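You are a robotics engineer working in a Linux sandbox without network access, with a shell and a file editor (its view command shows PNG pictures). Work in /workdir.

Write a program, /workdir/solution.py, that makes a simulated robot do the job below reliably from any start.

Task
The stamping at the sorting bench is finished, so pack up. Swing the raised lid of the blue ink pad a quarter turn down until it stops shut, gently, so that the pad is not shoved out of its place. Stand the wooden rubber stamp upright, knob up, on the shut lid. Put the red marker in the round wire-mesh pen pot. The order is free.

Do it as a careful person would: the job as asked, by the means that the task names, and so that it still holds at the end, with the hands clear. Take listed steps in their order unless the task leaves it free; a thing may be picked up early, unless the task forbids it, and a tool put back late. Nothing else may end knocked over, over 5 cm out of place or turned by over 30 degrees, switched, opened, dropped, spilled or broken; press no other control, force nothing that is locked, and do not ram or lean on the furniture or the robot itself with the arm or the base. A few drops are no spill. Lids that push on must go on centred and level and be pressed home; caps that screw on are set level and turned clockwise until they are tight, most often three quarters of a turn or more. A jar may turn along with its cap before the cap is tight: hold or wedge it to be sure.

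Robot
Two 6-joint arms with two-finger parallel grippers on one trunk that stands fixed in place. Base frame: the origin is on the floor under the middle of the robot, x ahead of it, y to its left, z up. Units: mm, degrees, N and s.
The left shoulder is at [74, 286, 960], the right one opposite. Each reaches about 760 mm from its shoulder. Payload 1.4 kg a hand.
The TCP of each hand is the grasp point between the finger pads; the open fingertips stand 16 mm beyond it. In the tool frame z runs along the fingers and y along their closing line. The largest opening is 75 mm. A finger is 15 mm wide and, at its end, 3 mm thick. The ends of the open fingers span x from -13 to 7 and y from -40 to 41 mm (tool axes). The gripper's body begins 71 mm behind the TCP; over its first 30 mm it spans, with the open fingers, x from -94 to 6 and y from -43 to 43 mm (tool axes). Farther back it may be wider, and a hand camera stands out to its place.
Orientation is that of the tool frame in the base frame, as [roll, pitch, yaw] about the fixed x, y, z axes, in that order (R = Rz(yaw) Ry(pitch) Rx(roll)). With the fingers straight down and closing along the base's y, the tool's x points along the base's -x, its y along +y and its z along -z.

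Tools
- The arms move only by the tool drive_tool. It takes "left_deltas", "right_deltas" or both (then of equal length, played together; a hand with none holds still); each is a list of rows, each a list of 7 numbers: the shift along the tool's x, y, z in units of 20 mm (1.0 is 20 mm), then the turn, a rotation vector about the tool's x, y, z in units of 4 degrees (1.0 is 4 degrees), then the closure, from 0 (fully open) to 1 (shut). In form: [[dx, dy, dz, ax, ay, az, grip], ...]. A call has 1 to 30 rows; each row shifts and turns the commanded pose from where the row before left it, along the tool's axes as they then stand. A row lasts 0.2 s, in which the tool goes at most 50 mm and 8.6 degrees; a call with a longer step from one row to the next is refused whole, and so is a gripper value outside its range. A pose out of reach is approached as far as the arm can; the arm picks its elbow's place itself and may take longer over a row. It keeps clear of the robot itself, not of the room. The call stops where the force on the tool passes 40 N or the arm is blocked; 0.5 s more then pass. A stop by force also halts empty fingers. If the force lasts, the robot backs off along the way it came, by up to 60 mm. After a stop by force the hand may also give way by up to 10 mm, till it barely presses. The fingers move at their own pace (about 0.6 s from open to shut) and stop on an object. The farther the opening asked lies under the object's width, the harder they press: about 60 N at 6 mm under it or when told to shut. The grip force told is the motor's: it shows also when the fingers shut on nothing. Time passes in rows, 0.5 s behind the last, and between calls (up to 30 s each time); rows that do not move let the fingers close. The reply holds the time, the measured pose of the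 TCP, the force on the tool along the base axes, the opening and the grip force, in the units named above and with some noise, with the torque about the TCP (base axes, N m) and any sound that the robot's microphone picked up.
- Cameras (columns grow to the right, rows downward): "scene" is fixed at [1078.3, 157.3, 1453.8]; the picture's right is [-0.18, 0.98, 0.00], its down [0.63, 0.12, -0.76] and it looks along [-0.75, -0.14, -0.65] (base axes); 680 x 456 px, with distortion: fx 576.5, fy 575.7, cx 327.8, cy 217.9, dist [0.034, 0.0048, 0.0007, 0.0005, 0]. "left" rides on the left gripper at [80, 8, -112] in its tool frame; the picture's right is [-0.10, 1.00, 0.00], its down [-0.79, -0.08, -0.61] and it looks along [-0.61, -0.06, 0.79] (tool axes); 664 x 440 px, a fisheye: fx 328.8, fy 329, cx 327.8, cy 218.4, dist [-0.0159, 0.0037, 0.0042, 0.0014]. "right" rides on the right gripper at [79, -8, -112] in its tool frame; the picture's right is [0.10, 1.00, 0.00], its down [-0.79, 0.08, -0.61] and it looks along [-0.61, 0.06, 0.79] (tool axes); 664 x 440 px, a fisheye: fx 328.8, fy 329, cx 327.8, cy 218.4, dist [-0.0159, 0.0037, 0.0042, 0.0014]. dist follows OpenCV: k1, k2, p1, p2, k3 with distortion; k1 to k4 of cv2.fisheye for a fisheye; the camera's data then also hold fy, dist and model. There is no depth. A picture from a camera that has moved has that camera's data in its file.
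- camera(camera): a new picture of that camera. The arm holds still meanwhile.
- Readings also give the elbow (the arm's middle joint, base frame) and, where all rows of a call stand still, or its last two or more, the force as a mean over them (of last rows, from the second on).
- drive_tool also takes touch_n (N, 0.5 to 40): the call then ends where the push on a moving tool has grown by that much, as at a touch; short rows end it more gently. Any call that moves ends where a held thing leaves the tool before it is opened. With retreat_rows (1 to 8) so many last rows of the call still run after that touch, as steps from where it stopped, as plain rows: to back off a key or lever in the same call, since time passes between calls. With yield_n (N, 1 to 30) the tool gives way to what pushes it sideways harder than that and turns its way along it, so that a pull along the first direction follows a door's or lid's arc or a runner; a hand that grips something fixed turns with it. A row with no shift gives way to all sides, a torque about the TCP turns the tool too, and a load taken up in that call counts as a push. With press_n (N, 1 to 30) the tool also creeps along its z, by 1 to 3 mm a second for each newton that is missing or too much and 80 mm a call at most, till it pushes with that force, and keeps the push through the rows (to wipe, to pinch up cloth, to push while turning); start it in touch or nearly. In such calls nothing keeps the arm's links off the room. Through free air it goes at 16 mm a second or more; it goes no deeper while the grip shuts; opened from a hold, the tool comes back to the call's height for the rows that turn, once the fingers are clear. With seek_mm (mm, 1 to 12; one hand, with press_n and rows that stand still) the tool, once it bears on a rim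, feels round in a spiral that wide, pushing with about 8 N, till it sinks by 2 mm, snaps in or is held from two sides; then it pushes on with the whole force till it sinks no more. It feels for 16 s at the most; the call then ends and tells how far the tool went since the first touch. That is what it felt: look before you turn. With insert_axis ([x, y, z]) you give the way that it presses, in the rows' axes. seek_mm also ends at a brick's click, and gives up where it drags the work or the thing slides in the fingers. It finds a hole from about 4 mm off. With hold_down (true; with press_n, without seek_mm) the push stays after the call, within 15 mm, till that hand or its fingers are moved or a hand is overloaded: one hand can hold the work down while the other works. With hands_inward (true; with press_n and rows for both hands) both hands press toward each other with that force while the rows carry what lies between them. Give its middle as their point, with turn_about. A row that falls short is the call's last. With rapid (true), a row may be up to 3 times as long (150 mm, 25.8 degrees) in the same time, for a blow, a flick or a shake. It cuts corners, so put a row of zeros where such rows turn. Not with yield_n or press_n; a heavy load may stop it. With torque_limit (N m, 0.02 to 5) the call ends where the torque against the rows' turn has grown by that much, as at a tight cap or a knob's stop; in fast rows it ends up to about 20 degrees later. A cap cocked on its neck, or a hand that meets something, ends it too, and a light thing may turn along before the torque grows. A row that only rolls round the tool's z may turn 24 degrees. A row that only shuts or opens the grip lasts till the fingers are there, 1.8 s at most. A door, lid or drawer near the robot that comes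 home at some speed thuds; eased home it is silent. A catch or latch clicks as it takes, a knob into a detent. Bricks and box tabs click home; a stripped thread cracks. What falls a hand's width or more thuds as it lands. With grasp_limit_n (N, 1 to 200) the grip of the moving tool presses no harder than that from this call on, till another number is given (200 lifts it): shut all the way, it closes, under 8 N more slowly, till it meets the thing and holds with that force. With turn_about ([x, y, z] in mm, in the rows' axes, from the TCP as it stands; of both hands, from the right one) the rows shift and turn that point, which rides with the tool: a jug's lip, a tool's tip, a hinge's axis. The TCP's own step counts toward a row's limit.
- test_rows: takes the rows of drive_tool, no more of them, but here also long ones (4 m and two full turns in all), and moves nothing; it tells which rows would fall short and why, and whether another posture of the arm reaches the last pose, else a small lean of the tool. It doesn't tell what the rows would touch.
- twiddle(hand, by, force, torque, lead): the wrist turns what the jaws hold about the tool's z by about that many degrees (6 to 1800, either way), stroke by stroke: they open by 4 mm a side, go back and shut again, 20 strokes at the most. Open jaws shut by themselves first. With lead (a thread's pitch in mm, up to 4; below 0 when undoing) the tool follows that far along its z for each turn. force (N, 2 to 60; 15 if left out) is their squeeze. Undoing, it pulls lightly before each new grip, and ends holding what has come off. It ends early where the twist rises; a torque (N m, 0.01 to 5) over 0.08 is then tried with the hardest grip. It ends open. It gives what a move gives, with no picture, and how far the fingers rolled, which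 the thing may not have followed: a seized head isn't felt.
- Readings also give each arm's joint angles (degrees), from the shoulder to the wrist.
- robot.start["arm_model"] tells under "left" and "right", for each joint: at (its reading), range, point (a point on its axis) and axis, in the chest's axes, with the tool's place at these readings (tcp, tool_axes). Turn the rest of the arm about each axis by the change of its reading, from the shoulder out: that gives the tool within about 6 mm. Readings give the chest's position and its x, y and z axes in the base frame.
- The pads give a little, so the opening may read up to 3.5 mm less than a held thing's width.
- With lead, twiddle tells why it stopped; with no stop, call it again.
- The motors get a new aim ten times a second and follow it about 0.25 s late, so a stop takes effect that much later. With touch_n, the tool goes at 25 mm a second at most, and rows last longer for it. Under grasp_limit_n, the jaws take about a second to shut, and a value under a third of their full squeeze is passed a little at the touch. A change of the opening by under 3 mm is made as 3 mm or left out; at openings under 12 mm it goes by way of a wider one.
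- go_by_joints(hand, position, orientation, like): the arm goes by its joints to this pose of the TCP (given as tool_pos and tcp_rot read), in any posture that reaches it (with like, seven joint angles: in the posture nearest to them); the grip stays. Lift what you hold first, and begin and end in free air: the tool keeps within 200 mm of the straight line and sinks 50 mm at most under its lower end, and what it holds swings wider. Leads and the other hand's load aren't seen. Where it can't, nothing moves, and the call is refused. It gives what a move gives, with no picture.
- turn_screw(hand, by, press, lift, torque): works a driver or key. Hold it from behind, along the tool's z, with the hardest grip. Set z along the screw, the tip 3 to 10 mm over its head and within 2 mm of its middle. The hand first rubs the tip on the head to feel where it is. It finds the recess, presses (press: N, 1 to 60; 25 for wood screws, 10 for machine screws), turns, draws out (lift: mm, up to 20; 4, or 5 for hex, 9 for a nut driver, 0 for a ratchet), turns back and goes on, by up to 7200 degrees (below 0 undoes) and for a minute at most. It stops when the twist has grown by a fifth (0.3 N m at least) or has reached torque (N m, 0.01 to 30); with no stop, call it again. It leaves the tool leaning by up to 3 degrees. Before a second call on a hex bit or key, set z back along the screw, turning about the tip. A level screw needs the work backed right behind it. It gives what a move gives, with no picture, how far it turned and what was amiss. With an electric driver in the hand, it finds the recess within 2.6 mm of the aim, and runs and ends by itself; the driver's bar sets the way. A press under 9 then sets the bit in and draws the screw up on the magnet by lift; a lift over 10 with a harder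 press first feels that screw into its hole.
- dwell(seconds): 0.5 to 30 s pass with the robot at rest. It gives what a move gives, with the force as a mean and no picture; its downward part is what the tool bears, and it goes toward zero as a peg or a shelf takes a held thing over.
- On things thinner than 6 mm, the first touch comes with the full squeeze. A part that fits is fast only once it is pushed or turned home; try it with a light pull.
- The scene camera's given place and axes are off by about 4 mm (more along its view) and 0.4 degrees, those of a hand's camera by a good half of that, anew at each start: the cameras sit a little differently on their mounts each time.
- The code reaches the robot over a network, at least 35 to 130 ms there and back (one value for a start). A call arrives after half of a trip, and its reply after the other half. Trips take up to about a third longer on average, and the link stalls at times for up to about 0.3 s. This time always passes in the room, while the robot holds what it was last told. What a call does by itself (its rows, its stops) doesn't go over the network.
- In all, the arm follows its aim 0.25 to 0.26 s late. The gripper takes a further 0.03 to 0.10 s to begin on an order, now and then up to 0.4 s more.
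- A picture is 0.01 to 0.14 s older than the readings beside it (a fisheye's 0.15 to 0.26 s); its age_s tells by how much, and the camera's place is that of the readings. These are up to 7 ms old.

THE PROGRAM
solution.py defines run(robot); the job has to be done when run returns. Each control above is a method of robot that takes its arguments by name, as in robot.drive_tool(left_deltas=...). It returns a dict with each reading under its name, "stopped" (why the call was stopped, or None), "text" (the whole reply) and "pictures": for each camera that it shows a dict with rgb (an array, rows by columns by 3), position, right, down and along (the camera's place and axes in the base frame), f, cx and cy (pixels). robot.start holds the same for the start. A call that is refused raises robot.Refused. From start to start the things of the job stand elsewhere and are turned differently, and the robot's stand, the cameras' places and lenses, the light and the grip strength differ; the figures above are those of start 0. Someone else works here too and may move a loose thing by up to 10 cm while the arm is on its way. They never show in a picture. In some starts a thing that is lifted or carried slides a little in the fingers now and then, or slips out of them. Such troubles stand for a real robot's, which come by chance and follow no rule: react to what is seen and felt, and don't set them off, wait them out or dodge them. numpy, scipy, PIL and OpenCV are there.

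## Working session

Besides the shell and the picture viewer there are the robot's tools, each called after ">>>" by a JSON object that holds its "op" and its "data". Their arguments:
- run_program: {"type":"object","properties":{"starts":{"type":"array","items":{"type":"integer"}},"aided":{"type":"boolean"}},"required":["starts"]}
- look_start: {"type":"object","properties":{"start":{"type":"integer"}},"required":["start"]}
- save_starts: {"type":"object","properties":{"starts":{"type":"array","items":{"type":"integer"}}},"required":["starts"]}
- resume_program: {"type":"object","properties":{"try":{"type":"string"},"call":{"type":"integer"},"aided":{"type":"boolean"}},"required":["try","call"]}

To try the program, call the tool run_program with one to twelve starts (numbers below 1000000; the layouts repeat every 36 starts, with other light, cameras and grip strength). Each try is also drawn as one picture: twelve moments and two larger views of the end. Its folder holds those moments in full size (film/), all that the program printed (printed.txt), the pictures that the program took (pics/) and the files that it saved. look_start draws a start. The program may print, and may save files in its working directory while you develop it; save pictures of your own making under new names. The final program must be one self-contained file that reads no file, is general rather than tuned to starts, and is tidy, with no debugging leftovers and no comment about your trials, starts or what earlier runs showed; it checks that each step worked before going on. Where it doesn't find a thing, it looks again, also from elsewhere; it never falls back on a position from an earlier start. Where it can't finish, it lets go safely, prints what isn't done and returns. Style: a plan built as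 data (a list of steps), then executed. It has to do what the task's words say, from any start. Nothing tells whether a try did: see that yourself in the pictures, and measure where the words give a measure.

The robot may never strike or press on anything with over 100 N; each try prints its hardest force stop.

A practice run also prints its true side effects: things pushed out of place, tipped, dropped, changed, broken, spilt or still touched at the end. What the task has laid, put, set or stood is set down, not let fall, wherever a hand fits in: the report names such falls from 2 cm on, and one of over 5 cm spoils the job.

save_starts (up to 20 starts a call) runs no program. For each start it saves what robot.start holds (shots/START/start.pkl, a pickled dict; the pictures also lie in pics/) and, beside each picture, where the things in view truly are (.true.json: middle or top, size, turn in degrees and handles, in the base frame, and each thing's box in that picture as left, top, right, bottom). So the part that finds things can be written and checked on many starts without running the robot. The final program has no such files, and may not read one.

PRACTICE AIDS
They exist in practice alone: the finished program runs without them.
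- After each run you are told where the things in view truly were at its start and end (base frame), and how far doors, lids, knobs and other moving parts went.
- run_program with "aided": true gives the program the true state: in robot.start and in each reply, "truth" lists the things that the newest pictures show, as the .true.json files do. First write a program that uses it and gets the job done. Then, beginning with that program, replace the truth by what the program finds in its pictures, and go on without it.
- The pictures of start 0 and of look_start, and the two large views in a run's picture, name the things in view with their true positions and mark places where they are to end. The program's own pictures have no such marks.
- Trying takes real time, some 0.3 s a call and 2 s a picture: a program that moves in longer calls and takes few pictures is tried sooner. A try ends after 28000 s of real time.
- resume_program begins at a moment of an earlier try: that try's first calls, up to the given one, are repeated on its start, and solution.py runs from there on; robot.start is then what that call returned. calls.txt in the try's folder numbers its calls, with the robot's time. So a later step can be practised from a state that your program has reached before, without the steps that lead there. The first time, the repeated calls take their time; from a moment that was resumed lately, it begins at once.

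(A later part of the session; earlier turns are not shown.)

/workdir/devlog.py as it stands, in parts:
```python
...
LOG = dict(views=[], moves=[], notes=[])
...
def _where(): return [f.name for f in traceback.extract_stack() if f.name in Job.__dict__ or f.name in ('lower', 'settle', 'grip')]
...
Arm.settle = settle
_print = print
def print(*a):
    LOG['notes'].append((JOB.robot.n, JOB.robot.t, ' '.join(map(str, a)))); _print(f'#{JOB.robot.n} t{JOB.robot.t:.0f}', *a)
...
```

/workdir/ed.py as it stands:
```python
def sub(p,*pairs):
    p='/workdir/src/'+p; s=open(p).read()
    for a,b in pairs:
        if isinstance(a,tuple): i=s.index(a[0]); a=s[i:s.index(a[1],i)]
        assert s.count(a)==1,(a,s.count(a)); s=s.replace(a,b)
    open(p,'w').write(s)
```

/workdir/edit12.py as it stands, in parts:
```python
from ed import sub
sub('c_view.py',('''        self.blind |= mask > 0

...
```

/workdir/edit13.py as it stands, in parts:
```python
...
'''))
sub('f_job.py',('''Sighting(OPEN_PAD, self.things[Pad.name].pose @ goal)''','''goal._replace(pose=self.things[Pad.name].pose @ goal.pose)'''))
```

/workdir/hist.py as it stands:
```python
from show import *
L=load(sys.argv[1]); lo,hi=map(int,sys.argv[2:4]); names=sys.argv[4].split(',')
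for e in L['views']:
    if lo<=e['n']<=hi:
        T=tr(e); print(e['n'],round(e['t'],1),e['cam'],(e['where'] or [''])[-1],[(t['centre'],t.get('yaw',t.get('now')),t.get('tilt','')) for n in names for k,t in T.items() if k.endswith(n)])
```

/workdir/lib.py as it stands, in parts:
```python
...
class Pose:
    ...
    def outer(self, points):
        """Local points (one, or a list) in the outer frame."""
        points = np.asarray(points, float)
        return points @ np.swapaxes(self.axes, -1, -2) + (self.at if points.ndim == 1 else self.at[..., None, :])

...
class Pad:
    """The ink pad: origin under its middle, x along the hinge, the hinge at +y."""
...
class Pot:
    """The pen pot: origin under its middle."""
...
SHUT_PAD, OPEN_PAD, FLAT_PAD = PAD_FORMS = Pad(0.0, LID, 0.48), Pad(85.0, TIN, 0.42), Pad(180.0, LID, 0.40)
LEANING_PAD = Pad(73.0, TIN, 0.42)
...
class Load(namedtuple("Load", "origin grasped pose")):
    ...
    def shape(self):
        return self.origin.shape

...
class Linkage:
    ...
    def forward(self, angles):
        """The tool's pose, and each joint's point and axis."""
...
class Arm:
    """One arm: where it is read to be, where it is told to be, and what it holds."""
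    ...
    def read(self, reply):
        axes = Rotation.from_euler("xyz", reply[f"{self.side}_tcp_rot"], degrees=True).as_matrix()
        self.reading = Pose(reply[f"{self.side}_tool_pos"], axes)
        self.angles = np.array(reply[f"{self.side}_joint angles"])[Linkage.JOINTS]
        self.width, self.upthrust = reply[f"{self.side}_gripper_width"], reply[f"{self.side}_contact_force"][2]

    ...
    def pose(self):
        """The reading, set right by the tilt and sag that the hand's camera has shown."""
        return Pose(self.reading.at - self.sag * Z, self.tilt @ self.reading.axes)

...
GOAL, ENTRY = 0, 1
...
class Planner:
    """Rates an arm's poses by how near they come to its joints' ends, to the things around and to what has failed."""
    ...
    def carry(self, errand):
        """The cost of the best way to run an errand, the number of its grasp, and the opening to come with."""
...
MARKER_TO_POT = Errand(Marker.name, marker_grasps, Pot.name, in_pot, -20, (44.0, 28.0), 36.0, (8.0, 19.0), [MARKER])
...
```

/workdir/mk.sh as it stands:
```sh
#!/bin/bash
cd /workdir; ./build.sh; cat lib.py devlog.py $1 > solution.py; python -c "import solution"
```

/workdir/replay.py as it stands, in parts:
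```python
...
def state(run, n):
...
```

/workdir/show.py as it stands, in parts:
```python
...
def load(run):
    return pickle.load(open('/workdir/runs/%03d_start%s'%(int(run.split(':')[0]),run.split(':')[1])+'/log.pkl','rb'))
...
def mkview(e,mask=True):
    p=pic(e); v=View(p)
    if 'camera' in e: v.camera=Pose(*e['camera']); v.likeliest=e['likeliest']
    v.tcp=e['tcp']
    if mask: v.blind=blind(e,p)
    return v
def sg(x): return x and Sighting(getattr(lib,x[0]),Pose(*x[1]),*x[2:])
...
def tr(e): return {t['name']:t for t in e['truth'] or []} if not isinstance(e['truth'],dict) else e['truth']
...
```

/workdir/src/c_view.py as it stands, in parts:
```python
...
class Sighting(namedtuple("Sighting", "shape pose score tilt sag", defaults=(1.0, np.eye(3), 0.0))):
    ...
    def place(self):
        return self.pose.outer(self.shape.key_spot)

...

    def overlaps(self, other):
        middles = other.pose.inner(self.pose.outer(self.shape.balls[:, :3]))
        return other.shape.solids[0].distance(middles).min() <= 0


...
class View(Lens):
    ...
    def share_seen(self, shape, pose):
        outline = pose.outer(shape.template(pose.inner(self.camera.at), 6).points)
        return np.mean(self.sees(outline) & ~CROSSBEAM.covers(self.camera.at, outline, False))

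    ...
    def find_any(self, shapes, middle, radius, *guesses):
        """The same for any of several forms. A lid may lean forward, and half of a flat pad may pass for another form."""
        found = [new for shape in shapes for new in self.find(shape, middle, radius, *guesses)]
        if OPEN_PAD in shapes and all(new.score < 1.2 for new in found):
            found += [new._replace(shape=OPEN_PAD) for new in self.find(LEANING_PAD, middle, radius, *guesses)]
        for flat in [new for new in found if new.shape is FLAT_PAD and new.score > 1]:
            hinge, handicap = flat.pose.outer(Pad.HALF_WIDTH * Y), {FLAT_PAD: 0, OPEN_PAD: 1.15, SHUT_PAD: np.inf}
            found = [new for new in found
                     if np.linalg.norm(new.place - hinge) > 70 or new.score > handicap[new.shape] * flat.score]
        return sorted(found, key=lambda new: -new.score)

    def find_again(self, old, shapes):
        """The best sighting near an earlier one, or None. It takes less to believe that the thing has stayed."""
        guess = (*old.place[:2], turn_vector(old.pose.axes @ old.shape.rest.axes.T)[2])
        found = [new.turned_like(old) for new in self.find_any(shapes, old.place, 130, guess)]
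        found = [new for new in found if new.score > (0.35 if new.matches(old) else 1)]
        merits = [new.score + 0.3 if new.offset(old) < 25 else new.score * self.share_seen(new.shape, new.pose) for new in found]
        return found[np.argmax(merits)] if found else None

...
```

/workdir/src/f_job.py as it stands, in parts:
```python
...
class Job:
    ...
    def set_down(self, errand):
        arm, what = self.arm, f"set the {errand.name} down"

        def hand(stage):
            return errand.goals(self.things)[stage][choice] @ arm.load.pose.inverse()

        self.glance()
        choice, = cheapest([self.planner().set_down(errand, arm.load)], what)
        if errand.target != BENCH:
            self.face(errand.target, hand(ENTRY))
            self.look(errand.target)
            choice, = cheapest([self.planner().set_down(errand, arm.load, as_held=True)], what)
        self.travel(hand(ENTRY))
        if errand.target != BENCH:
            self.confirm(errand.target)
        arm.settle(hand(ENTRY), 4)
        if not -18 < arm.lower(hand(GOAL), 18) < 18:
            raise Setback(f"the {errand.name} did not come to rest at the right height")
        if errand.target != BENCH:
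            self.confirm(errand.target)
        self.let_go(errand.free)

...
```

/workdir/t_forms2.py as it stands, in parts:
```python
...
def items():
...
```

>>> {"op": "run_program", "data": {"starts": [98,2029,2037,2055,2030,2000,2010,1007,2031,2008,2097,1014], "aided": true}}

```text
start 98: the program ran to its end; ended at 257 s after 149 calls; force stops 0; side effects: none; picture: runs/074_start98/film.png
truly, at the start (base frame, mm): ink pad lid middle [483.0, -85.0, 764.0], turned to 85.0 degrees (shut 0.0, open 180.0); rubber stamp middle [341.0, -180.0, 759.0], turned -147.0 degrees; ink pad middle [477.0, -46.0, 726.0], turned -171.0 degrees; red marker middle [515.0, 55.0, 727.0], turned -90.0 degrees; pen pot middle [343.0, 68.0, 769.0], turned -8.0 degrees; marker cap middle [581.0, 55.0, 727.0], turned -90.0 degrees
truly, at the end (base frame, mm): ink pad lid middle [477.0, -46.0, 733.0], turned to -0.0 degrees (shut 0.0, open 180.0); rubber stamp middle [483.0, -47.0, 775.0], turned -142.0 degrees; ink pad middle [477.0, -46.0, 726.0], turned -171.0 degrees; red marker middle [353.0, 84.0, 803.0], turned 72.0 degrees; pen pot middle [343.0, 68.0, 769.0], turned -8.0 degrees
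truly, parts that move: ink pad lid turns from 0 (shut) to 180 (open) degrees: 85 at the start, -0 to 85 on the way, -0 at the end
#149 t256 All done.

start 2029: the program ran to its end; ended at 271 s after 160 calls; force stops 0; side effects: none; picture: runs/074_start2029/film.png
truly, at the start (base frame, mm): ink pad lid middle [202.0, -490.0, 764.0], turned to 85.0 degrees (shut 0.0, open 180.0); rubber stamp middle [139.0, -519.0, 759.0], turned -116.0 degrees; ink pad middle [223.0, -457.0, 726.0], turned 147.0 degrees; red marker middle [403.0, -325.0, 727.0], turned -135.0 degrees; pen pot middle [467.0, -70.0, 769.0], turned 7.0 degrees; marker cap middle [450.0, -372.0, 727.0], turned -135.0 degrees; oblong clear tub middle [523.0, -536.0, 754.0], turned -137.0 degrees; oblong transfer offcut middle [334.0, -727.0, 725.0], its own corners [[342.0, -698.0, 724.0], [307.0, -736.0, 724.0], [327.0, -755.0, 724.0], [362.0, -717.0, 724.0]], 100% lying open; cut-out transfer middle [363.0, -731.0, 725.0], its own corners [[361.0, -695.0, 724.0], [327.0, -730.0, 726.0], [376.0, -753.0, 724.0], [385.0, -744.0, 724.0]], 100% lying open
truly, at the end (base frame, mm): ink pad lid middle [223.0, -457.0, 733.0], turned to -0.0 degrees (shut 0.0, open 180.0); rubber stamp middle [221.0, -457.0, 775.0], turned -32.0 degrees; ink pad middle [223.0, -457.0, 726.0], turned 147.0 degrees; red marker middle [443.0, -58.0, 811.0], turned 166.0 degrees; pen pot middle [467.0, -70.0, 769.0], turned 7.0 degrees; oblong transfer offcut middle [334.0, -727.0, 725.0], its own corners [[342.0, -698.0, 724.0], [307.0, -736.0, 724.0], [327.0, -755.0, 724.0], [362.0, -717.0, 724.0]], 100% lying open; cut-out transfer middle [363.0, -731.0, 725.0], its own corners [[361.0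, -695.0, 724.0], [327.0, -730.0, 726.0], [376.0, -753.0, 724.0], [385.0, -744.0, 724.0]], 100% lying open; oblong clear tub middle [523.0, -536.0, 754.0], turned -137.0 degrees; pointed transfer offcut middle [336.0, -776.0, 724.0], its own corners [[333.0, -758.0, 724.0], [333.0, -758.0, 724.0], [335.0, -792.0, 724.0], [352.0, -779.0, 724.0]], 100% lying open
truly, parts that move: ink pad lid turns from 0 (shut) to 180 (open) degrees: 85 at the start, -0 to 85 on the way, -0 at the end; large catalogue cover turns from 0 (shut) to 178 (open) degrees: -0 at the start, -0 to -0 on the way, -0 at the end
#160 t271 All done.

start 2037: the program ran to its end; ended at 241 s after 143 calls; force stops 0; side effects: none; picture: runs/074_start2037/film.png
truly, at the start (base frame, mm): ink pad lid middle [560.0, -74.0, 764.0], turned to 85.0 degrees (shut 0.0, open 180.0); rubber stamp middle [536.0, -239.0, 759.0], turned -96.0 degrees; ink pad middle [584.0, -43.0, 726.0], turned 142.0 degrees; red marker middle [565.0, 55.0, 727.0], turned -90.0 degrees; pen pot middle [476.0, 330.0, 769.0], turned -85.0 degrees
truly, at the end (base frame, mm): ink pad lid middle [584.0, -43.0, 733.0], turned to -0.0 degrees (shut 0.0, open 180.0); rubber stamp middle [584.0, -38.0, 775.0], turned -59.0 degrees; ink pad middle [584.0, -43.0, 726.0], turned 142.0 degrees; red marker middle [465.0, 307.0, 810.0], turned 51.0 degrees; pen pot middle [476.0, 330.0, 769.0], turned -84.0 degrees; marker cap middle [474.0, 330.0, 747.0], turned 51.0 degrees
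truly, parts that move: ink pad lid turns from 0 (shut) to 180 (open) degrees: 85 at the start, -0 to 85 on the way, -0 at the end; large catalogue cover turns from 0 (shut) to 178 (open) degrees: -0 at the start, -0 to -0 on the way, -0 at the end
#143 t241 All done.

start 2055: the program ran to its end; ended at 307 s after 176 calls; force stops 0; side effects: none; picture: runs/074_start2055/film.png
truly, at the start (base frame, mm): ink pad lid middle [422.0, -2.0, 764.0], turned to 85.0 degrees (shut 0.0, open 180.0); rubber stamp middle [354.0, -43.0, 759.0], turned -63.0 degrees; ink pad middle [459.0, -14.0, 726.0], turned 72.0 degrees; red marker middle [465.0, 105.0, 727.0], turned -90.0 degrees; pen pot middle [518.0, 249.0, 769.0], turned 79.0 degrees; marker cap middle [532.0, 105.0, 727.0], turned -90.0 degrees
truly, at the end (base frame, mm): ink pad lid middle [459.0, -14.0, 733.0], turned to -0.0 degrees (shut 0.0, open 180.0); rubber stamp middle [459.0, -8.0, 775.0], turned -94.0 degrees; ink pad middle [459.0, -14.0, 726.0], turned 72.0 degrees; red marker middle [507.0, 264.0, 803.0], turned 107.0 degrees; pen pot middle [518.0, 249.0, 769.0], turned 79.0 degrees
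truly, parts that move: ink pad lid turns from 0 (shut) to 180 (open) degrees: 85 at the start, -0 to 85 on the way, -0 at the end
#60 t128 setback: the left arm stopped short: the red marker slipped out
#63 t132 setback: the marker is not in the pot
#176 t307 All done.

start 2030: the program ran to its end; ended at 272 s after 154 calls; force stops 0; side effects: none; picture: runs/074_start2030/film.png
truly, at the start (base frame, mm): ink pad lid middle [537.0, -284.0, 764.0], turned to 85.0 degrees (shut 0.0, open 180.0); rubber stamp middle [377.0, -172.0, 759.0], turned 3.0 degrees; ink pad middle [538.0, -245.0, 726.0], turned 179.0 degrees; red marker middle [515.0, 55.0, 727.0], turned -90.0 degrees; pen pot middle [356.0, 122.0, 769.0], turned -130.0 degrees; marker cap middle [581.0, 55.0, 727.0], turned -90.0 degrees
truly, at the end (base frame, mm): ink pad lid middle [538.0, -245.0, 733.0], turned to -0.0 degrees (shut 0.0, open 180.0); rubber stamp middle [541.0, -247.0, 775.0], turned -16.0 degrees; ink pad middle [538.0, -245.0, 726.0], turned 179.0 degrees; red marker middle [361.0, 148.0, 811.0], turned -102.0 degrees; pen pot middle [356.0, 122.0, 769.0], turned -130.0 degrees
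truly, parts that move: ink pad lid turns from 0 (shut) to 180 (open) degrees: 85 at the start, -0 to 85 on the way, -0 at the end; large catalogue cover turns from 0 (shut) to 178 (open) degrees: -0 at the start, -0 to -0 on the way, -0 at the end
#35 t86 setback: there is no free way to take the red marker
#36 t90 setback: the marker is not in the pot
#154 t272 All done.

start 2000: the program ran to its end; ended at 261 s after 148 calls; force stops 0; side effects: none; picture: runs/074_start2000/film.png
truly, at the start (base frame, mm): ink pad lid middle [297.0, -400.0, 764.0], turned to 85.0 degrees (shut 0.0, open 180.0); rubber stamp middle [165.0, -522.0, 759.0], turned 46.0 degrees; ink pad middle [276.0, -433.0, 726.0], turned -32.0 degrees; red marker middle [403.0, -325.0, 727.0], turned -135.0 degrees; pen pot middle [453.0, -42.0, 769.0], turned -102.0 degrees; marker cap middle [450.0, -372.0, 727.0], turned -135.0 degrees; oblong clear tub middle [523.0, -536.0, 754.0], turned -137.0 degrees; oblong transfer offcut middle [334.0, -727.0, 725.0], its own corners [[342.0, -698.0, 724.0], [307.0, -736.0, 724.0], [327.0, -755.0, 724.0], [362.0, -717.0, 724.0]], 100% lying open
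truly, at the end (base frame, mm): ink pad lid middle [276.0, -434.0, 733.0], turned to -0.0 degrees (shut 0.0, open 180.0); rubber stamp middle [272.0, -436.0, 775.0], turned 132.0 degrees; ink pad middle [276.0, -434.0, 726.0], turned -32.0 degrees; red marker middle [444.0, -46.0, 814.0], turned 92.0 degrees; pen pot middle [453.0, -42.0, 769.0], turned -102.0 degrees; oblong transfer offcut middle [334.0, -727.0, 725.0], its own corners [[342.0, -698.0, 724.0], [307.0, -736.0, 724.0], [327.0, -755.0, 724.0], [362.0, -717.0, 724.0]], 100% lying open; cut-out transfer middle [363.0, -731.0, 725.0], its own corners [[361.0, -695.0, 724.0], [327.0, -730.0, 726.0], [376.0, -753.0, 724.0], [385.0, -744.0, 724.0]], 100% lying open; oblong clear tub middle [523.0, -536.0, 754.0], turned -137.0 degrees; pointed transfer offcut middle [336.0, -776.0, 724.0], its own corners [[333.0, -758.0, 724.0], [333.0, -758.0, 724.0], [335.0, -792.0, 724.0], [352.0, -779.0, 724.0]], 100% lying open
truly, parts that move: ink pad lid turns from 0 (shut) to 180 (open) degrees: 85 at the start, -0 to 85 on the way, -0 at the end; large catalogue cover turns from 0 (shut) to 178 (open) degrees: -0 at the start, -0 to -0 on the way, -0 at the end
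#148 t261 All done.

start 2010: the program ran to its end; ended at 331 s after 177 calls; force stops 0; side effects: none; picture: runs/074_start2010/film.png
truly, at the start (base frame, mm): ink pad lid middle [588.0, -59.0, 764.0], turned to 85.0 degrees (shut 0.0, open 180.0); rubber stamp middle [349.0, -77.0, 759.0], turned -38.0 degrees; ink pad middle [571.0, -94.0, 726.0], turned -26.0 degrees; red marker middle [515.0, 55.0, 727.0], turned -90.0 degrees; pen pot middle [421.0, 152.0, 769.0], turned -63.0 degrees; marker cap middle [581.0, 55.0, 727.0], turned -90.0 degrees
truly, at the end (base frame, mm): ink pad lid middle [572.0, -95.0, 733.0], turned to -0.0 degrees (shut 0.0, open 180.0); rubber stamp middle [573.0, -98.0, 775.0], turned -27.0 degrees; ink pad middle [572.0, -95.0, 726.0], turned -26.0 degrees; red marker middle [401.0, 192.0, 814.0], turned 51.0 degrees; pen pot middle [400.0, 199.0, 769.0], turned -60.0 degrees; marker cap middle [401.0, 192.0, 747.0], turned 51.0 degrees
truly, parts that move: ink pad lid turns from 0 (shut) to 180 (open) degrees: 85 at the start, -0 to 85 on the way, -0 at the end
#58 t134 setback: the left arm stopped short: the red marker slipped out
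#62 t140 setback: the marker is not in the pot
#177 t331 All done.

start 1007: the program ran to its end; ended at 292 s after 154 calls; force stops 0; side effects: none; picture: runs/074_start1007/film.png
truly, at the start (base frame, mm): ink pad lid middle [520.0, 8.0, 764.0], turned to 85.0 degrees (shut 0.0, open 180.0); rubber stamp middle [443.0, -224.0, 759.0], turned 66.0 degrees; ink pad middle [513.0, -30.0, 726.0], turned -11.0 degrees; red marker middle [465.0, 105.0, 727.0], turned -90.0 degrees; pen pot middle [478.0, 209.0, 769.0], turned 136.0 degrees; marker cap middle [532.0, 105.0, 727.0], turned -90.0 degrees
truly, at the end (base frame, mm): ink pad lid middle [513.0, -30.0, 733.0], turned to -0.0 degrees (shut 0.0, open 180.0); rubber stamp middle [517.0, -30.0, 775.0], turned 168.0 degrees; ink pad middle [513.0, -30.0, 726.0], turned -11.0 degrees; red marker middle [465.0, 196.0, 803.0], turned 71.0 degrees; pen pot middle [478.0, 209.0, 769.0], turned 136.0 degrees
truly, parts that move: ink pad lid turns from 0 (shut) to 180 (open) degrees: 85 at the start, -0 to 85 on the way, -0 at the end; large catalogue cover turns from 0 (shut) to 178 (open) degrees: -0 at the start, -0 to -0 on the way, -0 at the end
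#154 t292 All done.

start 2031: the program ran to its end; ended at 245 s after 146 calls; force stops 0; side effects: none; picture: runs/074_start2031/film.png
truly, at the start (base frame, mm): ink pad lid middle [357.0, -416.0, 764.0], turned to 85.0 degrees (shut 0.0, open 180.0); rubber stamp middle [265.0, -460.0, 759.0], turned 74.0 degrees; ink pad middle [353.0, -377.0, 726.0], turned -173.0 degrees; red marker middle [438.0, -289.0, 727.0], turned -135.0 degrees; pen pot middle [499.0, -8.0, 769.0], turned -156.0 degrees; marker cap middle [485.0, -337.0, 727.0], turned -135.0 degrees; oblong clear tub middle [559.0, -501.0, 754.0], turned -137.0 degrees
truly, at the end (base frame, mm): ink pad lid middle [353.0, -377.0, 733.0], turned to -0.0 degrees (shut 0.0, open 180.0); rubber stamp middle [360.0, -374.0, 775.0], turned 16.0 degrees; ink pad middle [353.0, -377.0, 726.0], turned -173.0 degrees; red marker middle [484.0, 2.0, 802.0], turned 64.0 degrees; pen pot middle [499.0, -8.0, 769.0], turned -156.0 degrees; oblong transfer offcut middle [370.0, -691.0, 725.0], its own corners [[377.0, -663.0, 724.0], [342.0, -701.0, 724.0], [362.0, -720.0, 724.0], [398.0, -682.0, 724.0]], 100% lying open; cut-out transfer middle [398.0, -696.0, 725.0], its own corners [[397.0, -659.0, 724.0], [362.0, -695.0, 726.0], [412.0, -718.0, 724.0], [420.0, -709.0, 724.0]], 100% lying open; pointed transfer offcut middle [372.0, -740.0, 724.0], its own corners [[368.0, -723.0, 724.0], [368.0, -723.0, 724.0], [371.0, -756.0, 724.0], [388.0, -744.0, 724.0]], 100% lying open; oblong clear tub middle [559.0, -501.0, 754.0], turned -137.0 degrees; blank grey slip middle [212.0, -838.0, 731.0], its own corners [[223.0, -810.0, 730.0], [186.0, -852.0, 730.0], [201.0, -866.0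, 730.0], [239.0, -825.0, 729.0]], 100% lying open
truly, parts that move: ink pad lid turns from 0 (shut) to 180 (open) degrees: 85 at the start, -0 to 85 on the way, -0 at the end
#146 t245 All done.

start 2008: the program ran to its end; ended at 292 s after 157 calls; force stops 0; side effects: none; picture: runs/074_start2008/film.png
truly, at the start (base frame, mm): ink pad lid middle [645.0, -215.0, 764.0], turned to 86.2 degrees (shut 0.0, open 180.0); rubber stamp middle [531.0, -203.0, 759.0], turned 162.0 degrees; ink pad middle [642.0, -254.0, 726.0], turned -5.0 degrees; red marker middle [565.0, 5.0, 727.0], turned -90.0 degrees; pen pot middle [578.0, 188.0, 769.0], turned 123.0 degrees
truly, at the end (base frame, mm): ink pad lid middle [642.0, -254.0, 733.0], turned to -0.0 degrees (shut 0.0, open 180.0); rubber stamp middle [646.0, -256.0, 775.0], turned 174.0 degrees; ink pad middle [642.0, -254.0, 726.0], turned -5.0 degrees; red marker middle [552.0, 186.0, 810.0], turned 56.0 degrees; pen pot middle [578.0, 188.0, 769.0], turned 123.0 degrees
truly, parts that move: ink pad lid turns from 0 (shut) to 180 (open) degrees: 86.2 at the start, -0 to 86.2 on the way, -0 at the end; large catalogue cover turns from 0 (shut) to 178 (open) degrees: -0 at the start, -0 to -0 on the way, -0 at the end
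#6 t27 setback: the ink pad is not as it was thought to be
#10 t39 setback: the ink pad is not as it was thought to be
#14 t51 setback: the ink pad is not as it was thought to be
#18 t64 setback: the ink pad is not as it was thought to be
#157 t292 All done.

start 2097: the program ran to its end; ended at 254 s after 147 calls; force stops 0; side effects: none; picture: runs/074_start2097/film.png
truly, at the start (base frame, mm): ink pad lid middle [495.0, -55.0, 764.0], turned to 85.0 degrees (shut 0.0, open 180.0); rubber stamp middle [314.0, -197.0, 759.0], turned -63.0 degrees; ink pad middle [496.0, -94.0, 726.0], turned 2.0 degrees; red marker middle [465.0, 105.0, 727.0], turned -90.0 degrees; pen pot middle [389.0, 275.0, 769.0], turned 102.0 degrees; marker cap middle [532.0, 105.0, 727.0], turned -90.0 degrees
truly, at the end (base frame, mm): ink pad lid middle [496.0, -94.0, 733.0], turned to -0.0 degrees (shut 0.0, open 180.0); rubber stamp middle [498.0, -93.0, 775.0], turned -12.0 degrees; ink pad middle [496.0, -94.0, 726.0], turned 2.0 degrees; red marker middle [397.0, 276.0, 814.0], turned -71.0 degrees; pen pot middle [389.0, 275.0, 769.0], turned 102.0 degrees; marker cap middle [397.0, 276.0, 747.0], turned -71.0 degrees
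truly, parts that move: ink pad lid turns from 0 (shut) to 180 (open) degrees: 85 at the start, -0 to 85 on the way, -0 at the end
#147 t254 All done.

start 1014: the program ran to its end; ended at 272 s after 147 calls; force stops 0; side effects: none; picture: runs/074_start1014/film.png
truly, at the start (base frame, mm): ink pad lid middle [494.0, -106.0, 764.0], turned to 85.0 degrees (shut 0.0, open 180.0); rubber stamp middle [410.0, -252.0, 759.0], turned 90.0 degrees; ink pad middle [462.0, -84.0, 726.0], turned -125.0 degrees; red marker middle [465.0, 55.0, 727.0], turned -90.0 degrees; pen pot middle [459.0, 165.0, 769.0], turned -129.0 degrees; marker cap middle [531.0, 55.0, 727.0], turned -90.0 degrees
truly, at the end (base frame, mm): ink pad lid middle [461.0, -84.0, 733.0], turned to -0.0 degrees (shut 0.0, open 180.0); rubber stamp middle [460.0, -83.0, 775.0], turned 55.0 degrees; ink pad middle [461.0, -84.0, 726.0], turned -125.0 degrees; red marker middle [464.0, 183.0, 803.0], turned -84.0 degrees; pen pot middle [459.0, 165.0, 769.0], turned -129.0 degrees
truly, parts that move: ink pad lid turns from 0 (shut) to 180 (open) degrees: 85 at the start, -0 to 85 on the way, -0 at the end; large catalogue cover turns from 0 (shut) to 178 (open) degrees: -0 at the start, -0 to -0 on the way, -0 at the end
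#147 t272 All done.
```

```bash
cd /workdir; export OMP_NUM_THREADS=1 OPENBLAS_NUM_THREADS=1; python show.py 74:2008 finds 0 30 | grep -v scene | grep any | cut -c1-220; python show.py 74:2030 finds 30 45 | grep -v scene | grep any | cut -c1-200; python show.py 74:2008 views "[6,10,14,18]" 0.9
```

```text
6 right shut_lid/look any None share None -> ('FLAT_PAD', [643, -249, 728], 1.62, 'tilt', 2.9, 'sag', -4.5) off None {'SHUT_PAD': 0.41, 'OPEN_PAD': 1.68, 'FLAT_PAD': 1.62} 
10 right check_lid/look any None share None -> ('OPEN_PAD', [643, -251, 728], 1.36, 'tilt', 3.7, 'sag', 2.0) off None {'SHUT_PAD': 0.32, 'OPEN_PAD': 1.36, 'FLAT_PAD': 0.36} 
14 right shut_lid/look any None share None -> ('FLAT_PAD', [642, -259, 728], 1.39, 'tilt', 2.3, 'sag', 1.1) off None {'SHUT_PAD': 0.5, 'OPEN_PAD': 1.52, 'FLAT_PAD': 1.39} 
18 right check_lid/look any None share None -> ('OPEN_PAD', [644, -247, 728], 1.41, 'tilt', 5.3, 'sag', 0.1) off None {'SHUT_PAD': 0.2, 'OPEN_PAD': 1.41, 'FLAT_PAD': 0.52} 
22 right shut_lid/look any None share None -> ('OPEN_PAD', [648, -254, 728], 1.05, 'tilt', 3.2, 'sag', -1.1) off None {'SHUT_PAD': 0.17, 'OPEN_PAD': 1.02, 'FLAT_PAD': 0.72, 'LEANING_PAD': 1.05} 
25 right shut_lid/confirm any None share None -> ('OPEN_PAD', [643, -250, 728], 1.44, 'tilt', 1.9, 'sag', -0.3) off None {'OPEN_PAD': 1.44} 
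29 right shut_lid/confirm any None share None -> ('OPEN_PAD', [641, -151, 728], 0.64, 'tilt', 1.8, 'sag', -0.1) off None {'OPEN_PAD': 0.61, 'LEANING_PAD': 0.64} 
31 right check_lid/look any None share None -> ('SHUT_PAD', [541, -248, 728], 2.0, 'tilt', 1.2, 'sag', -2.5) off None {'SHUT_PAD': 2.0, 'OPEN_PAD': 0.22, 'FLAT_PAD': 0.4} 
35 right pick/look any None share None -> ('MARKER', [525, 64, 727], 2.34, 'tilt', 3.0, 'sag', 2.5) off None {'MARKER': 2.34} 
41 left pick/look any None share None -> ('MARKER', [519, 41, 727], 2.74, 'tilt', 1.5, 'sag', 4.1) off None {'MARKER': 2.74} 
45 left approach/confirm any None share None -> ('MARKER', [513, 44, 727], 2.32, 'tilt', 1.3, 'sag', 6.5) off None {'MARKER': 2.32} 
[6, 10, 14, 18]
```

View /workdir/v/s.png

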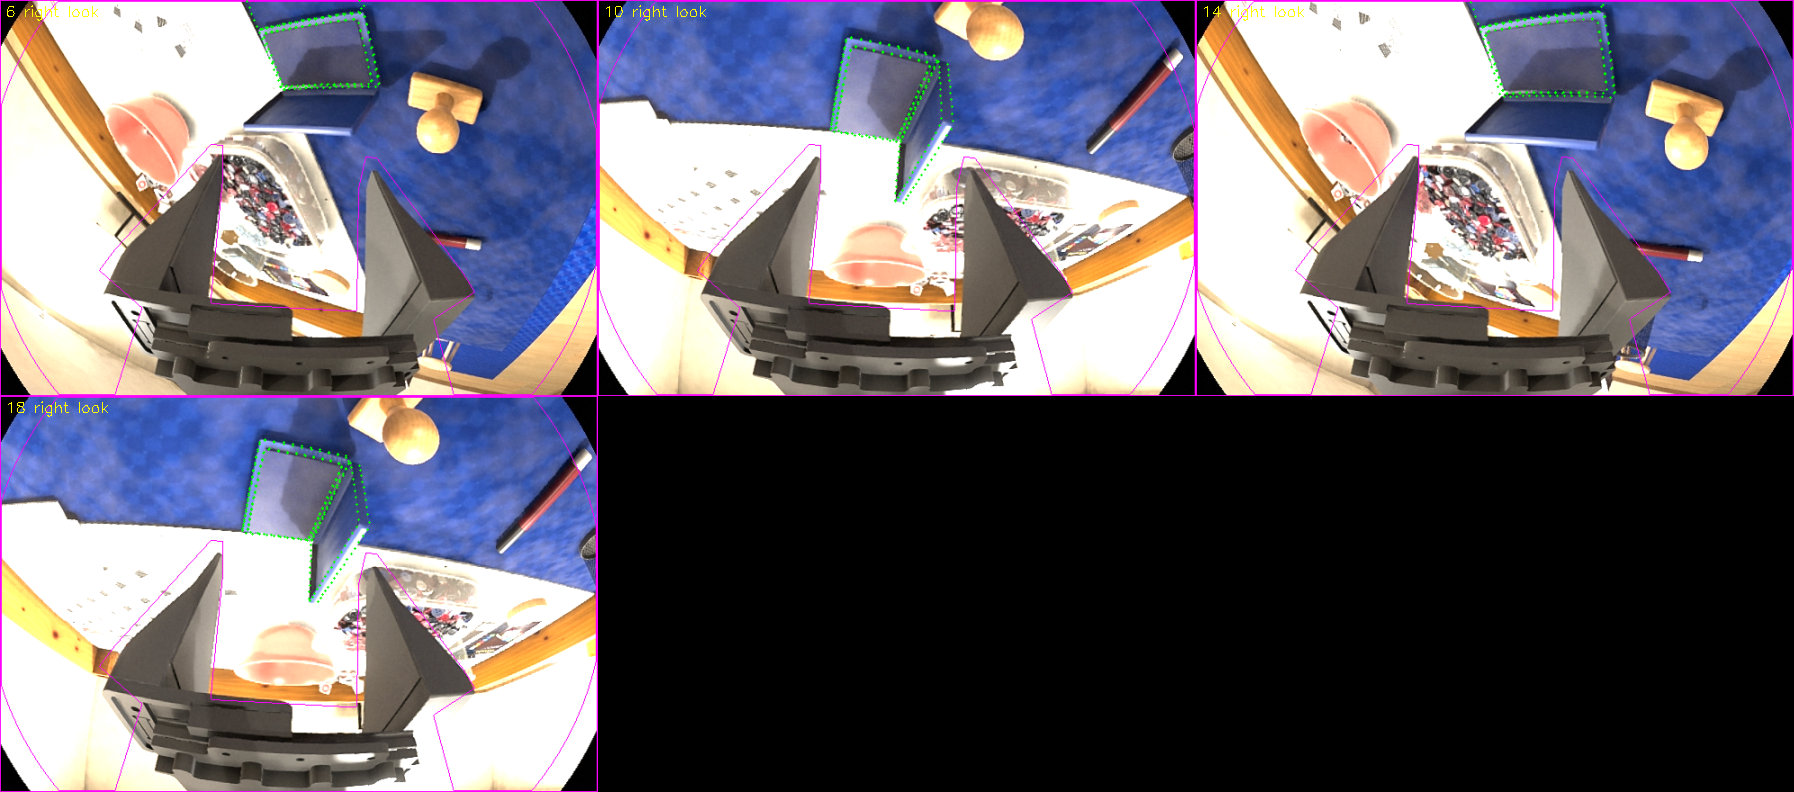

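```bash
cd /workdir; export OMP_NUM_THREADS=1 OPENBLAS_NUM_THREADS=1; python - <<'E'
from ed import sub
sub('c_view.py',('''        for flat in [new for new in found if new.shape is FLAT_PAD and new.score > 1]:
            hinge, handicap = flat.pose.outer(Pad.HALF_WIDTH * Y), {FLAT_PAD: 0, OPEN_PAD: 1.15, SHUT_PAD: np.inf}
            found = [new for new in found
                     if np.linalg.norm(new.place - hinge) > 70 or new.score > handicap[new.shape] * flat.score]
''','''        for flat in [new for new in found if new.shape is FLAT_PAD and new.score > 1]:
            if self.share_seen(FLAT_PAD, flat.pose) > 0.7:
                hinge, to_beat = flat.pose.outer(Pad.HALF_WIDTH * Y), {FLAT_PAD: 0, OPEN_PAD: 1.15 * flat.score, SHUT_PAD: np.inf}
                found = [new for new in found if np.linalg.norm(new.place - hinge) > 70 or new.score > to_beat[new.shape]]
'''))
E
./build.sh; cat t_forms6.py | head -50; cat > t_tmp.py <<'E'
from replay import *
L=load('74:2008')
for e in L['views']:
    if e['n'] in (6,14):
        v=mkview(e); old=sg(e['things'][Pad.name]); f=v.find_any(PAD_FORMS,old.place,130); print([(round(x.score,2),x.shape.lid_angle,round(v.share_seen(x.shape,x.pose),2)) for x in f[:4]], v.find_again(old,PAD_FORMS).shape.lid_angle)
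job=state('74:2030',33)
for a in job.arms: print(a.side,Planner(a,job.things).carry(MARKER_TO_POT))
print({n:t.place.round() for n,t in job.things.items()})
job=state('74:2030',35)
for a in job.arms: print(a.side,Planner(a,job.things).carry(MARKER_TO_POT))
print({n:t.place.round() for n,t in job.things.items()})
E
python t_tmp.py
```

```text
import pickle, numpy as np
from lib import ramp
O=pickle.load(open('v/forms5.pkl','rb'))
def winner(o,f,m):
    fl,op,sh=f(o),o[10],o[11]
    if fl>1: op*=op>m*fl; sh=0
    return ['flat','open','shut'][np.argmax([fl,op,sh])]
S=[o for o in O if not (o[2]=='flat' and 'confirm' in o[4] and not o[3])]
C=[o for o in O if o[2]=='flat' and 'confirm' in o[4] and not o[3] and o[8]<25]
def ev(name,f,m):
    bad=[o for o in S if winner(o,f,m)!=o[2]]
    print(name,m,{k:sum(o[2]==k for o in bad) for k in('flat','open','shut')},'of',len(S),'confirm <.35',sum(f(o)<.35 for o in C),'<1',sum(f(o)<1 for o in C),'of',len(C)); return bad
ev('old',lambda o:o[6],1.15)
for fl in (0.4,0.33):
  for lo,hi in ((0,.1),(0,.15),(-0.05,.1),(-0.1,0.1)):
    for m in (1.15,1.25):
      b=ev(f'{fl} {lo} {hi}',lambda o:o[7]*(fl+(1-fl)*ramp(o[9]['FLAT_PAD',1.]-o[9]['OPEN_PAD',1.],lo,hi)) if o[7]>.5 else o[7],m)
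      if (fl,lo,hi,m)==(0.4,0,0.1,1.15):
        for o in b: print('    ',o[:6],np.round(o[6:9],2),np.round(list(o[9].values()),2),np.round(o[10:],2))
[(1.61, 180.0, 0.84), (1.61, 180.0, 0.84), (0.54, 180.0, 1.0), (0.53, 180.0, 1.0)] 180.0
[(1.49, 180.0, 0.83), (1.43, 180.0, 0.83), (1.32, 180.0, 0.83), (0.51, 0.0, 0.9)] 180.0
left (3.115953988063401, 28, 44.0)
right (2.95823181528052, 28, 44.0)
{'ink pad': array([ 541., -248.,  728.]), 'red marker': array([533.,  43., 727.]), 'rubber stamp': array([ 389., -183.,  740.]), 'pen pot': array([360., 118., 722.])}
left (7.49037649775592, 18, 44.0)
right (inf, 0, 75.0)
{'ink pad': array([ 541., -248.,  728.]), 'red marker': array([525.,  62., 727.]), 'rubber stamp': array([ 389., -183.,  740.]), 'pen pot': array([360., 118., 722.])}
```

```bash
cd /workdir; export OMP_NUM_THREADS=1 OPENBLAS_NUM_THREADS=1; python - <<'E'
s=open('src/c_view.py').read()
a=s.index('        for flat in [new for new in found if new.shape is FLAT_PAD'); b=s.index('    def find_again')
s=s[:a]+'''        flats = [new for new in found if new.shape is FLAT_PAD and new.score > 1]
        return sorted((new for new in found if not any(new.is_part_of(flat) for flat in flats)), key=lambda new: -new.score)

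'''+s[b:]
s=s.replace('''A lid may lean forward, and half of a flat pad may pass for another form."""''','''A lid that stands may also lean forward."""''')
s=s.replace('''    def overlaps(self, other):''','''    def is_part_of(self, flat):
        """Half of a pad that lies flat open may pass for a shut one, or for one whose lid stands on the same hinge."""
        hinge, own_hinge = (pad.pose.outer(Pad.HALF_WIDTH * Y) for pad in (flat, self))
        if self.shape is OPEN_PAD:
            return np.linalg.norm(own_hinge - hinge) < 40 and self.score < 1.15 * flat.score
        return self.shape is SHUT_PAD and np.linalg.norm(self.place - hinge) < 70

    def overlaps(self, other):''')
open('src/c_view.py','w').write(s)
E
./build.sh; cat > t_forms7.py <<'E'
from show import *
n=0
for d in sorted(glob.glob('runs/*/log.pkl')):
    if int(d[5:8])<63: continue
    L=pickle.load(open(d,'rb'))
    for e in L['views']:
        T=tr(e)
        if 'ink pad lid' not in T: continue
        a=T['ink pad lid']['now']; true=FLAT_PAD if a>150 else OPEN_PAD if a>40 else SHUT_PAD
        for f in e['finds']:
            F=[sg(x) for x in f['all']]
            if f['kind']!='find_any' or not any(x.shape is FLAT_PAD and x.score>1 for x in F): continue
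            F=[x._replace(shape=OPEN_PAD) if x.shape is LEANING_PAD else x for x in F]; flats=[x for x in F if x.shape is FLAT_PAD and x.score>1]
            old=F
            for flat in flats:
                hinge,h=flat.pose.outer(36*Y),{FLAT_PAD:0,OPEN_PAD:1.15,SHUT_PAD:np.inf}
                old=[x for x in old if np.linalg.norm(x.place-hinge)>70 or x.score>h[x.shape]*flat.score]
            new=[x for x in F if not any(x.is_part_of(q) for q in flats)]
            o,w=(max(S,key=lambda x:x.score) for S in (old,new)); n+=1
            if o.shape is not true or w.shape is not true: print(d[5:-8],e['n'],e['cam'],e['where'][-1],'true',a,'old',o.shape.lid_angle,round(o.score,2),'new',w.shape.lid_angle,round(w.score,2))
print(n)
E
python t_forms7.py
```

```text
074_start2008 6 right look true 86.2 old 180.0 1.62 new 85.0 1.68
074_start2008 14 right look true 86.2 old 180.0 1.39 new 85.0 1.52
188
```

```bash
cd /workdir; export OMP_NUM_THREADS=1 OPENBLAS_NUM_THREADS=1; cat runs/066_start39/printed.txt runs/066_start70/printed.txt; cat > t_tmp.py <<'E'
from show import *
from collections import defaultdict
D=defaultdict(list)
for d in sorted(glob.glob('runs/*/log.pkl')):
    if int(d[5:8]) not in (66,74): continue
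    L=pickle.load(open(d,'rb'))
    for n,w,e,a in L.get('settle',[]): D[[x for x in w if x not in('settle','do','attempt','try_step')][-1]].append((np.hypot(*e[:2]),e[2],a))
for k,v in D.items(): print(k,len(v),np.percentile(v,[0,50,90,99,100],axis=0).T.round(1).tolist())
E
python t_tmp.py; python hist.py 66:70 44 56 marker,pot | cut -c1-160;  python show.py 66:70 finds 48 54 | grep MARKER | grep again | cut -c1-170
```

```text
#82 t148 setback: the red marker did not come to rest at the right height
#170 t281 All done.
#53 t107 setback: the red marker has been moved
#54 t113 setback: the marker is not in the pot
#223 t367 All done.
shut_lid 24 [[0.1, 0.8, 1.8, 2.3, 2.5], [-3.0, 0.4, 1.3, 5.0, 6.1], [0.0, 0.3, 0.5, 0.6, 0.7]]
approach 104 [[0.1, 1.0, 2.0, 2.8, 3.2], [-2.5, -0.2, 1.1, 2.5, 3.1], [0.1, 0.3, 0.6, 0.8, 0.8]]
set_down 50 [[0.1, 1.1, 2.2, 2.8, 2.8], [-3.3, 0.0, 1.5, 2.9, 3.4], [0.1, 0.3, 0.8, 1.2, 1.3]]
52 107.0 scene glance [([465.0, 105.0, 727.0], -90.0, 90), ([299.0, 128.0, 769.0], -152.0, 0)]
53 107.0 left confirm [([465.0, 105.0, 727.0], -90.0, 90), ([299.0, 128.0, 769.0], -152.0, 0)]
55 113.0 scene glance [([465.0, 105.0, 727.0], -90.0, 90), ([299.0, 128.0, 769.0], -152.0, 0)]
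53 left pick/confirm again MARKER share 0.96 -> ('MARKER', [478, 102, 727], 1.02, 'tilt', 2.5, 'sag', 3.6) off 264 {} 
```

```bash
cd /workdir; export OMP_NUM_THREADS=1 OPENBLAS_NUM_THREADS=1; python show.py 66:39 moves 66 84 | cut -c1-170; python hist.py 66:39 60 90 marker,pot | cut -c1-160;  python show.py 66:70 finds 30 54 | grep -v scene | grep MARKER | cut -c1-170; python show.py 66:70 views "[53]" 1
```

```text
67 133.4 l 2 set_down/settle/settle [512.9, 249.5, 976.7] lag [0.1, -0.5, 1.7] 1.1 F [3, -4, 1] w 12.9  
68 134.4 l 2 do/set_down/lower [512.5, 247.5, 969.3] lag [-0.1, 1.5, 2.3] 1.1 F [-1, 1, 1] w 12.9  
69 135.3 l 2 do/set_down/lower [512.8, 243.5, 961.4] lag [0.2, 0.8, 2.4] 0.8 F [-1, 1, 2] w 12.9  
70 136.3 l 2 do/set_down/lower [513.5, 242.9, 953.8] lag [1.1, 1.5, 2.8] 0.9 F [0, 0, 2] w 12.9  
71 137.2 l 2 do/set_down/lower [513.3, 241.2, 946.9] lag [1.4, 0.8, 3.9] 1.0 F [0, 0, 2] w 12.9  
72 138.2 l 2 do/set_down/lower [512.2, 240.9, 937.8] lag [0.7, 0.6, 2.7] 1.0 F [2, -2, 0] w 12.9  
73 139.1 l 2 do/set_down/lower [512.7, 240.5, 930.4] lag [1.1, 0.2, 3.3] 1.1 F [1, 0, 1] w 12.9  
74 140.1 l 2 do/set_down/lower [512.1, 240.7, 922.5] lag [0.6, 0.2, 3.4] 1.1 F [0, 0, 2] w 12.9  
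75 141.1 l 2 do/set_down/lower [512.2, 240.7, 913.4] lag [0.6, 0.1, 2.3] 1.3 F [-1, 2, 3] w 12.9  
76 142.0 l 2 do/set_down/lower [512.6, 240.5, 906.1] lag [0.8, -0.2, 3.0] 1.4 F [-1, 1, 2] w 12.9  
77 143.0 l 2 do/set_down/lower [513.0, 240.6, 898.2] lag [1.3, -0.3, 3.1] 1.3 F [-1, 0, 1] w 12.9  
78 143.9 l 2 do/set_down/lower [512.6, 240.7, 889.7] lag [1.2, -0.3, 2.6] 1.3 F [0, 0, 2] w 12.9  
79 144.9 l 2 do/set_down/lower [512.1, 240.7, 882.5] lag [0.8, -0.5, 3.4] 1.3 F [1, 0, 2] w 12.9  
80 145.9 l 2 do/set_down/lower [512.6, 241.0, 880.1] lag [1.1, -0.3, 8.1] 1.0 F [-2, 2, 3] w 12.9  
81 146.8 l 2 do/set_down/lower [513.2, 241.0, 879.9] lag [1.6, -0.2, 14.1] 1.7 F [-1, 2, 4] w 12.9  
82 147.8 l 2 do/set_down/lower [513.1, 241.4, 880.4] lag [1.5, 0.2, 3.5] 1.5 F [1, 0, 0] w 12.9  
83 150.9 l 13 attempt/do/withdraw [510.8, 242.7, 982.2] lag [-0.8, 1.6, -6.7] 1.4 F [0, 0, -3] w 12.9  
62 125.0 scene glance [([365.0, 208.0, 916.0], 45.0, 173), ([518.0, 249.0, 769.0], 79.0, 0)]
63 125.0 left look [([365.0, 208.0, 916.0], 45.0, 173), ([518.0, 249.0, 769.0], 79.0, 0)]
65 130.2 scene glance [([517.0, 253.0, 926.0], 42.0, 172), ([518.0, 249.0, 769.0], 79.0, 0)]
66 130.2 left confirm [([517.0, 254.0, 926.0], 42.0, 172), ([518.0, 249.0, 769.0], 79.0, 0)]
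84 150.9 scene glance [([516.0, 255.0, 915.0], 42.0, 176), ([518.0, 249.0, 769.0], 79.0, 0)]
88 168.9 scene glance [([383.0, 281.0, 918.0], -92.0, 175), ([518.0, 249.0, 769.0], 79.0, 0)]
89 168.9 left look [([383.0, 281.0, 918.0], -92.0, 175), ([518.0, 249.0, 769.0], 79.0, 0)]
34 left pick/look any None share None -> ('MARKER', [472, 106, 727], 2.77, 'tilt', 0.9, 'sag', -1.0) off None {'MARKER': 2.77} 
34 left pick/look again MARKER share 1.0 -> ('MARKER', [472, 106, 727], 2.77, 'tilt', 0.9, 'sag', -1.0) off 17 {} 
38 left approach/confirm any None share None -> ('MARKER', [473, 104, 727], 2.64, 'tilt', 0.1, 'sag', 0.9) off None {'MARKER': 2.64} 
38 left approach/confirm again MARKER share 1.0 -> ('MARKER', [473, 104, 727], 2.64, 'tilt', 0.1, 'sag', 0.9) off 3 {} 
41 left approach/confirm any None share None -> ('MARKER', [472, 103, 727], 2.06, 'tilt', 0.3, 'sag', 1.9) off None {'MARKER': 2.06} 
41 left approach/confirm again MARKER share 1.0 -> ('MARKER', [472, 103, 727], 2.06, 'tilt', 0.3, 'sag', 1.9) off 1 {} 
53 left pick/confirm any None share None -> ('MARKER', [516, 102, 727], 1.2, 'tilt', 7.0, 'sag', -9.3) off None {'MARKER': 1.2} 
53 left pick/confirm again MARKER share 0.96 -> ('MARKER', [478, 102, 727], 1.02, 'tilt', 2.5, 'sag', 3.6) off 264 {} 
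[53]
```

View /workdir/v/s.png

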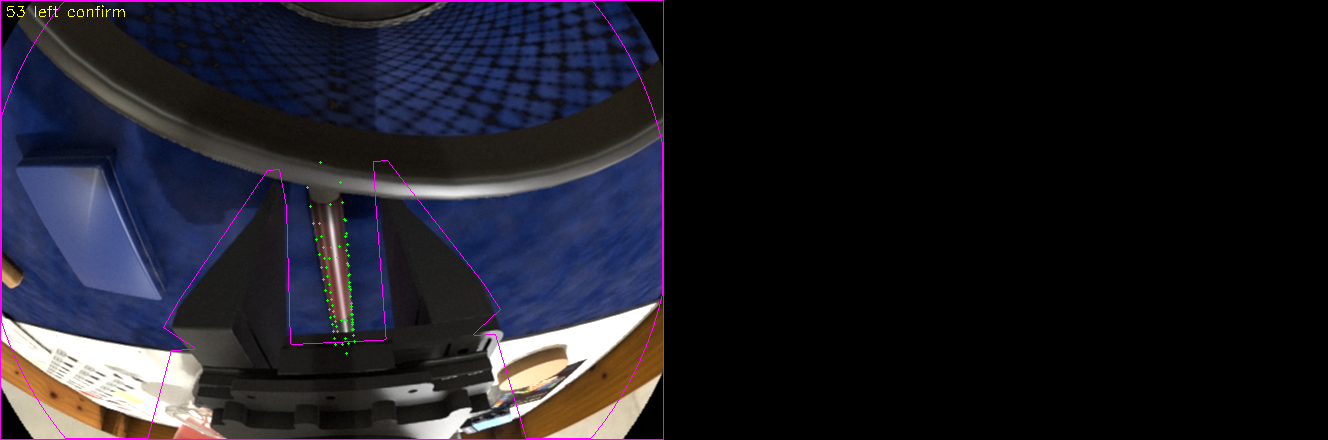

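```bash
cd /workdir; export OMP_NUM_THREADS=1 OPENBLAS_NUM_THREADS=1; python - <<'E'
from ed import sub
sub('f_job.py',('''        if not -18 < arm.lower(hand(GOAL), 18) < 18:
''','''        leeway = 32 if errand.target == Pot.name else 18
        if not -leeway < arm.lower(hand(GOAL), leeway) < leeway:
'''))
s=open('devlog.py').read()
s=s.replace("_print = print\n","""_lower = Arm.lower
def lower(self, *a, **k):
    r = _lower(self, *a, **k); LOG.setdefault('lower', []).append((JOB.robot.n, _where(), self.load and self.load.shape.name, r)); return r
Arm.lower = lower
_print = print
""")
open('devlog.py','w').write(s)
E
./mk.sh
```

```text
(no output)
```

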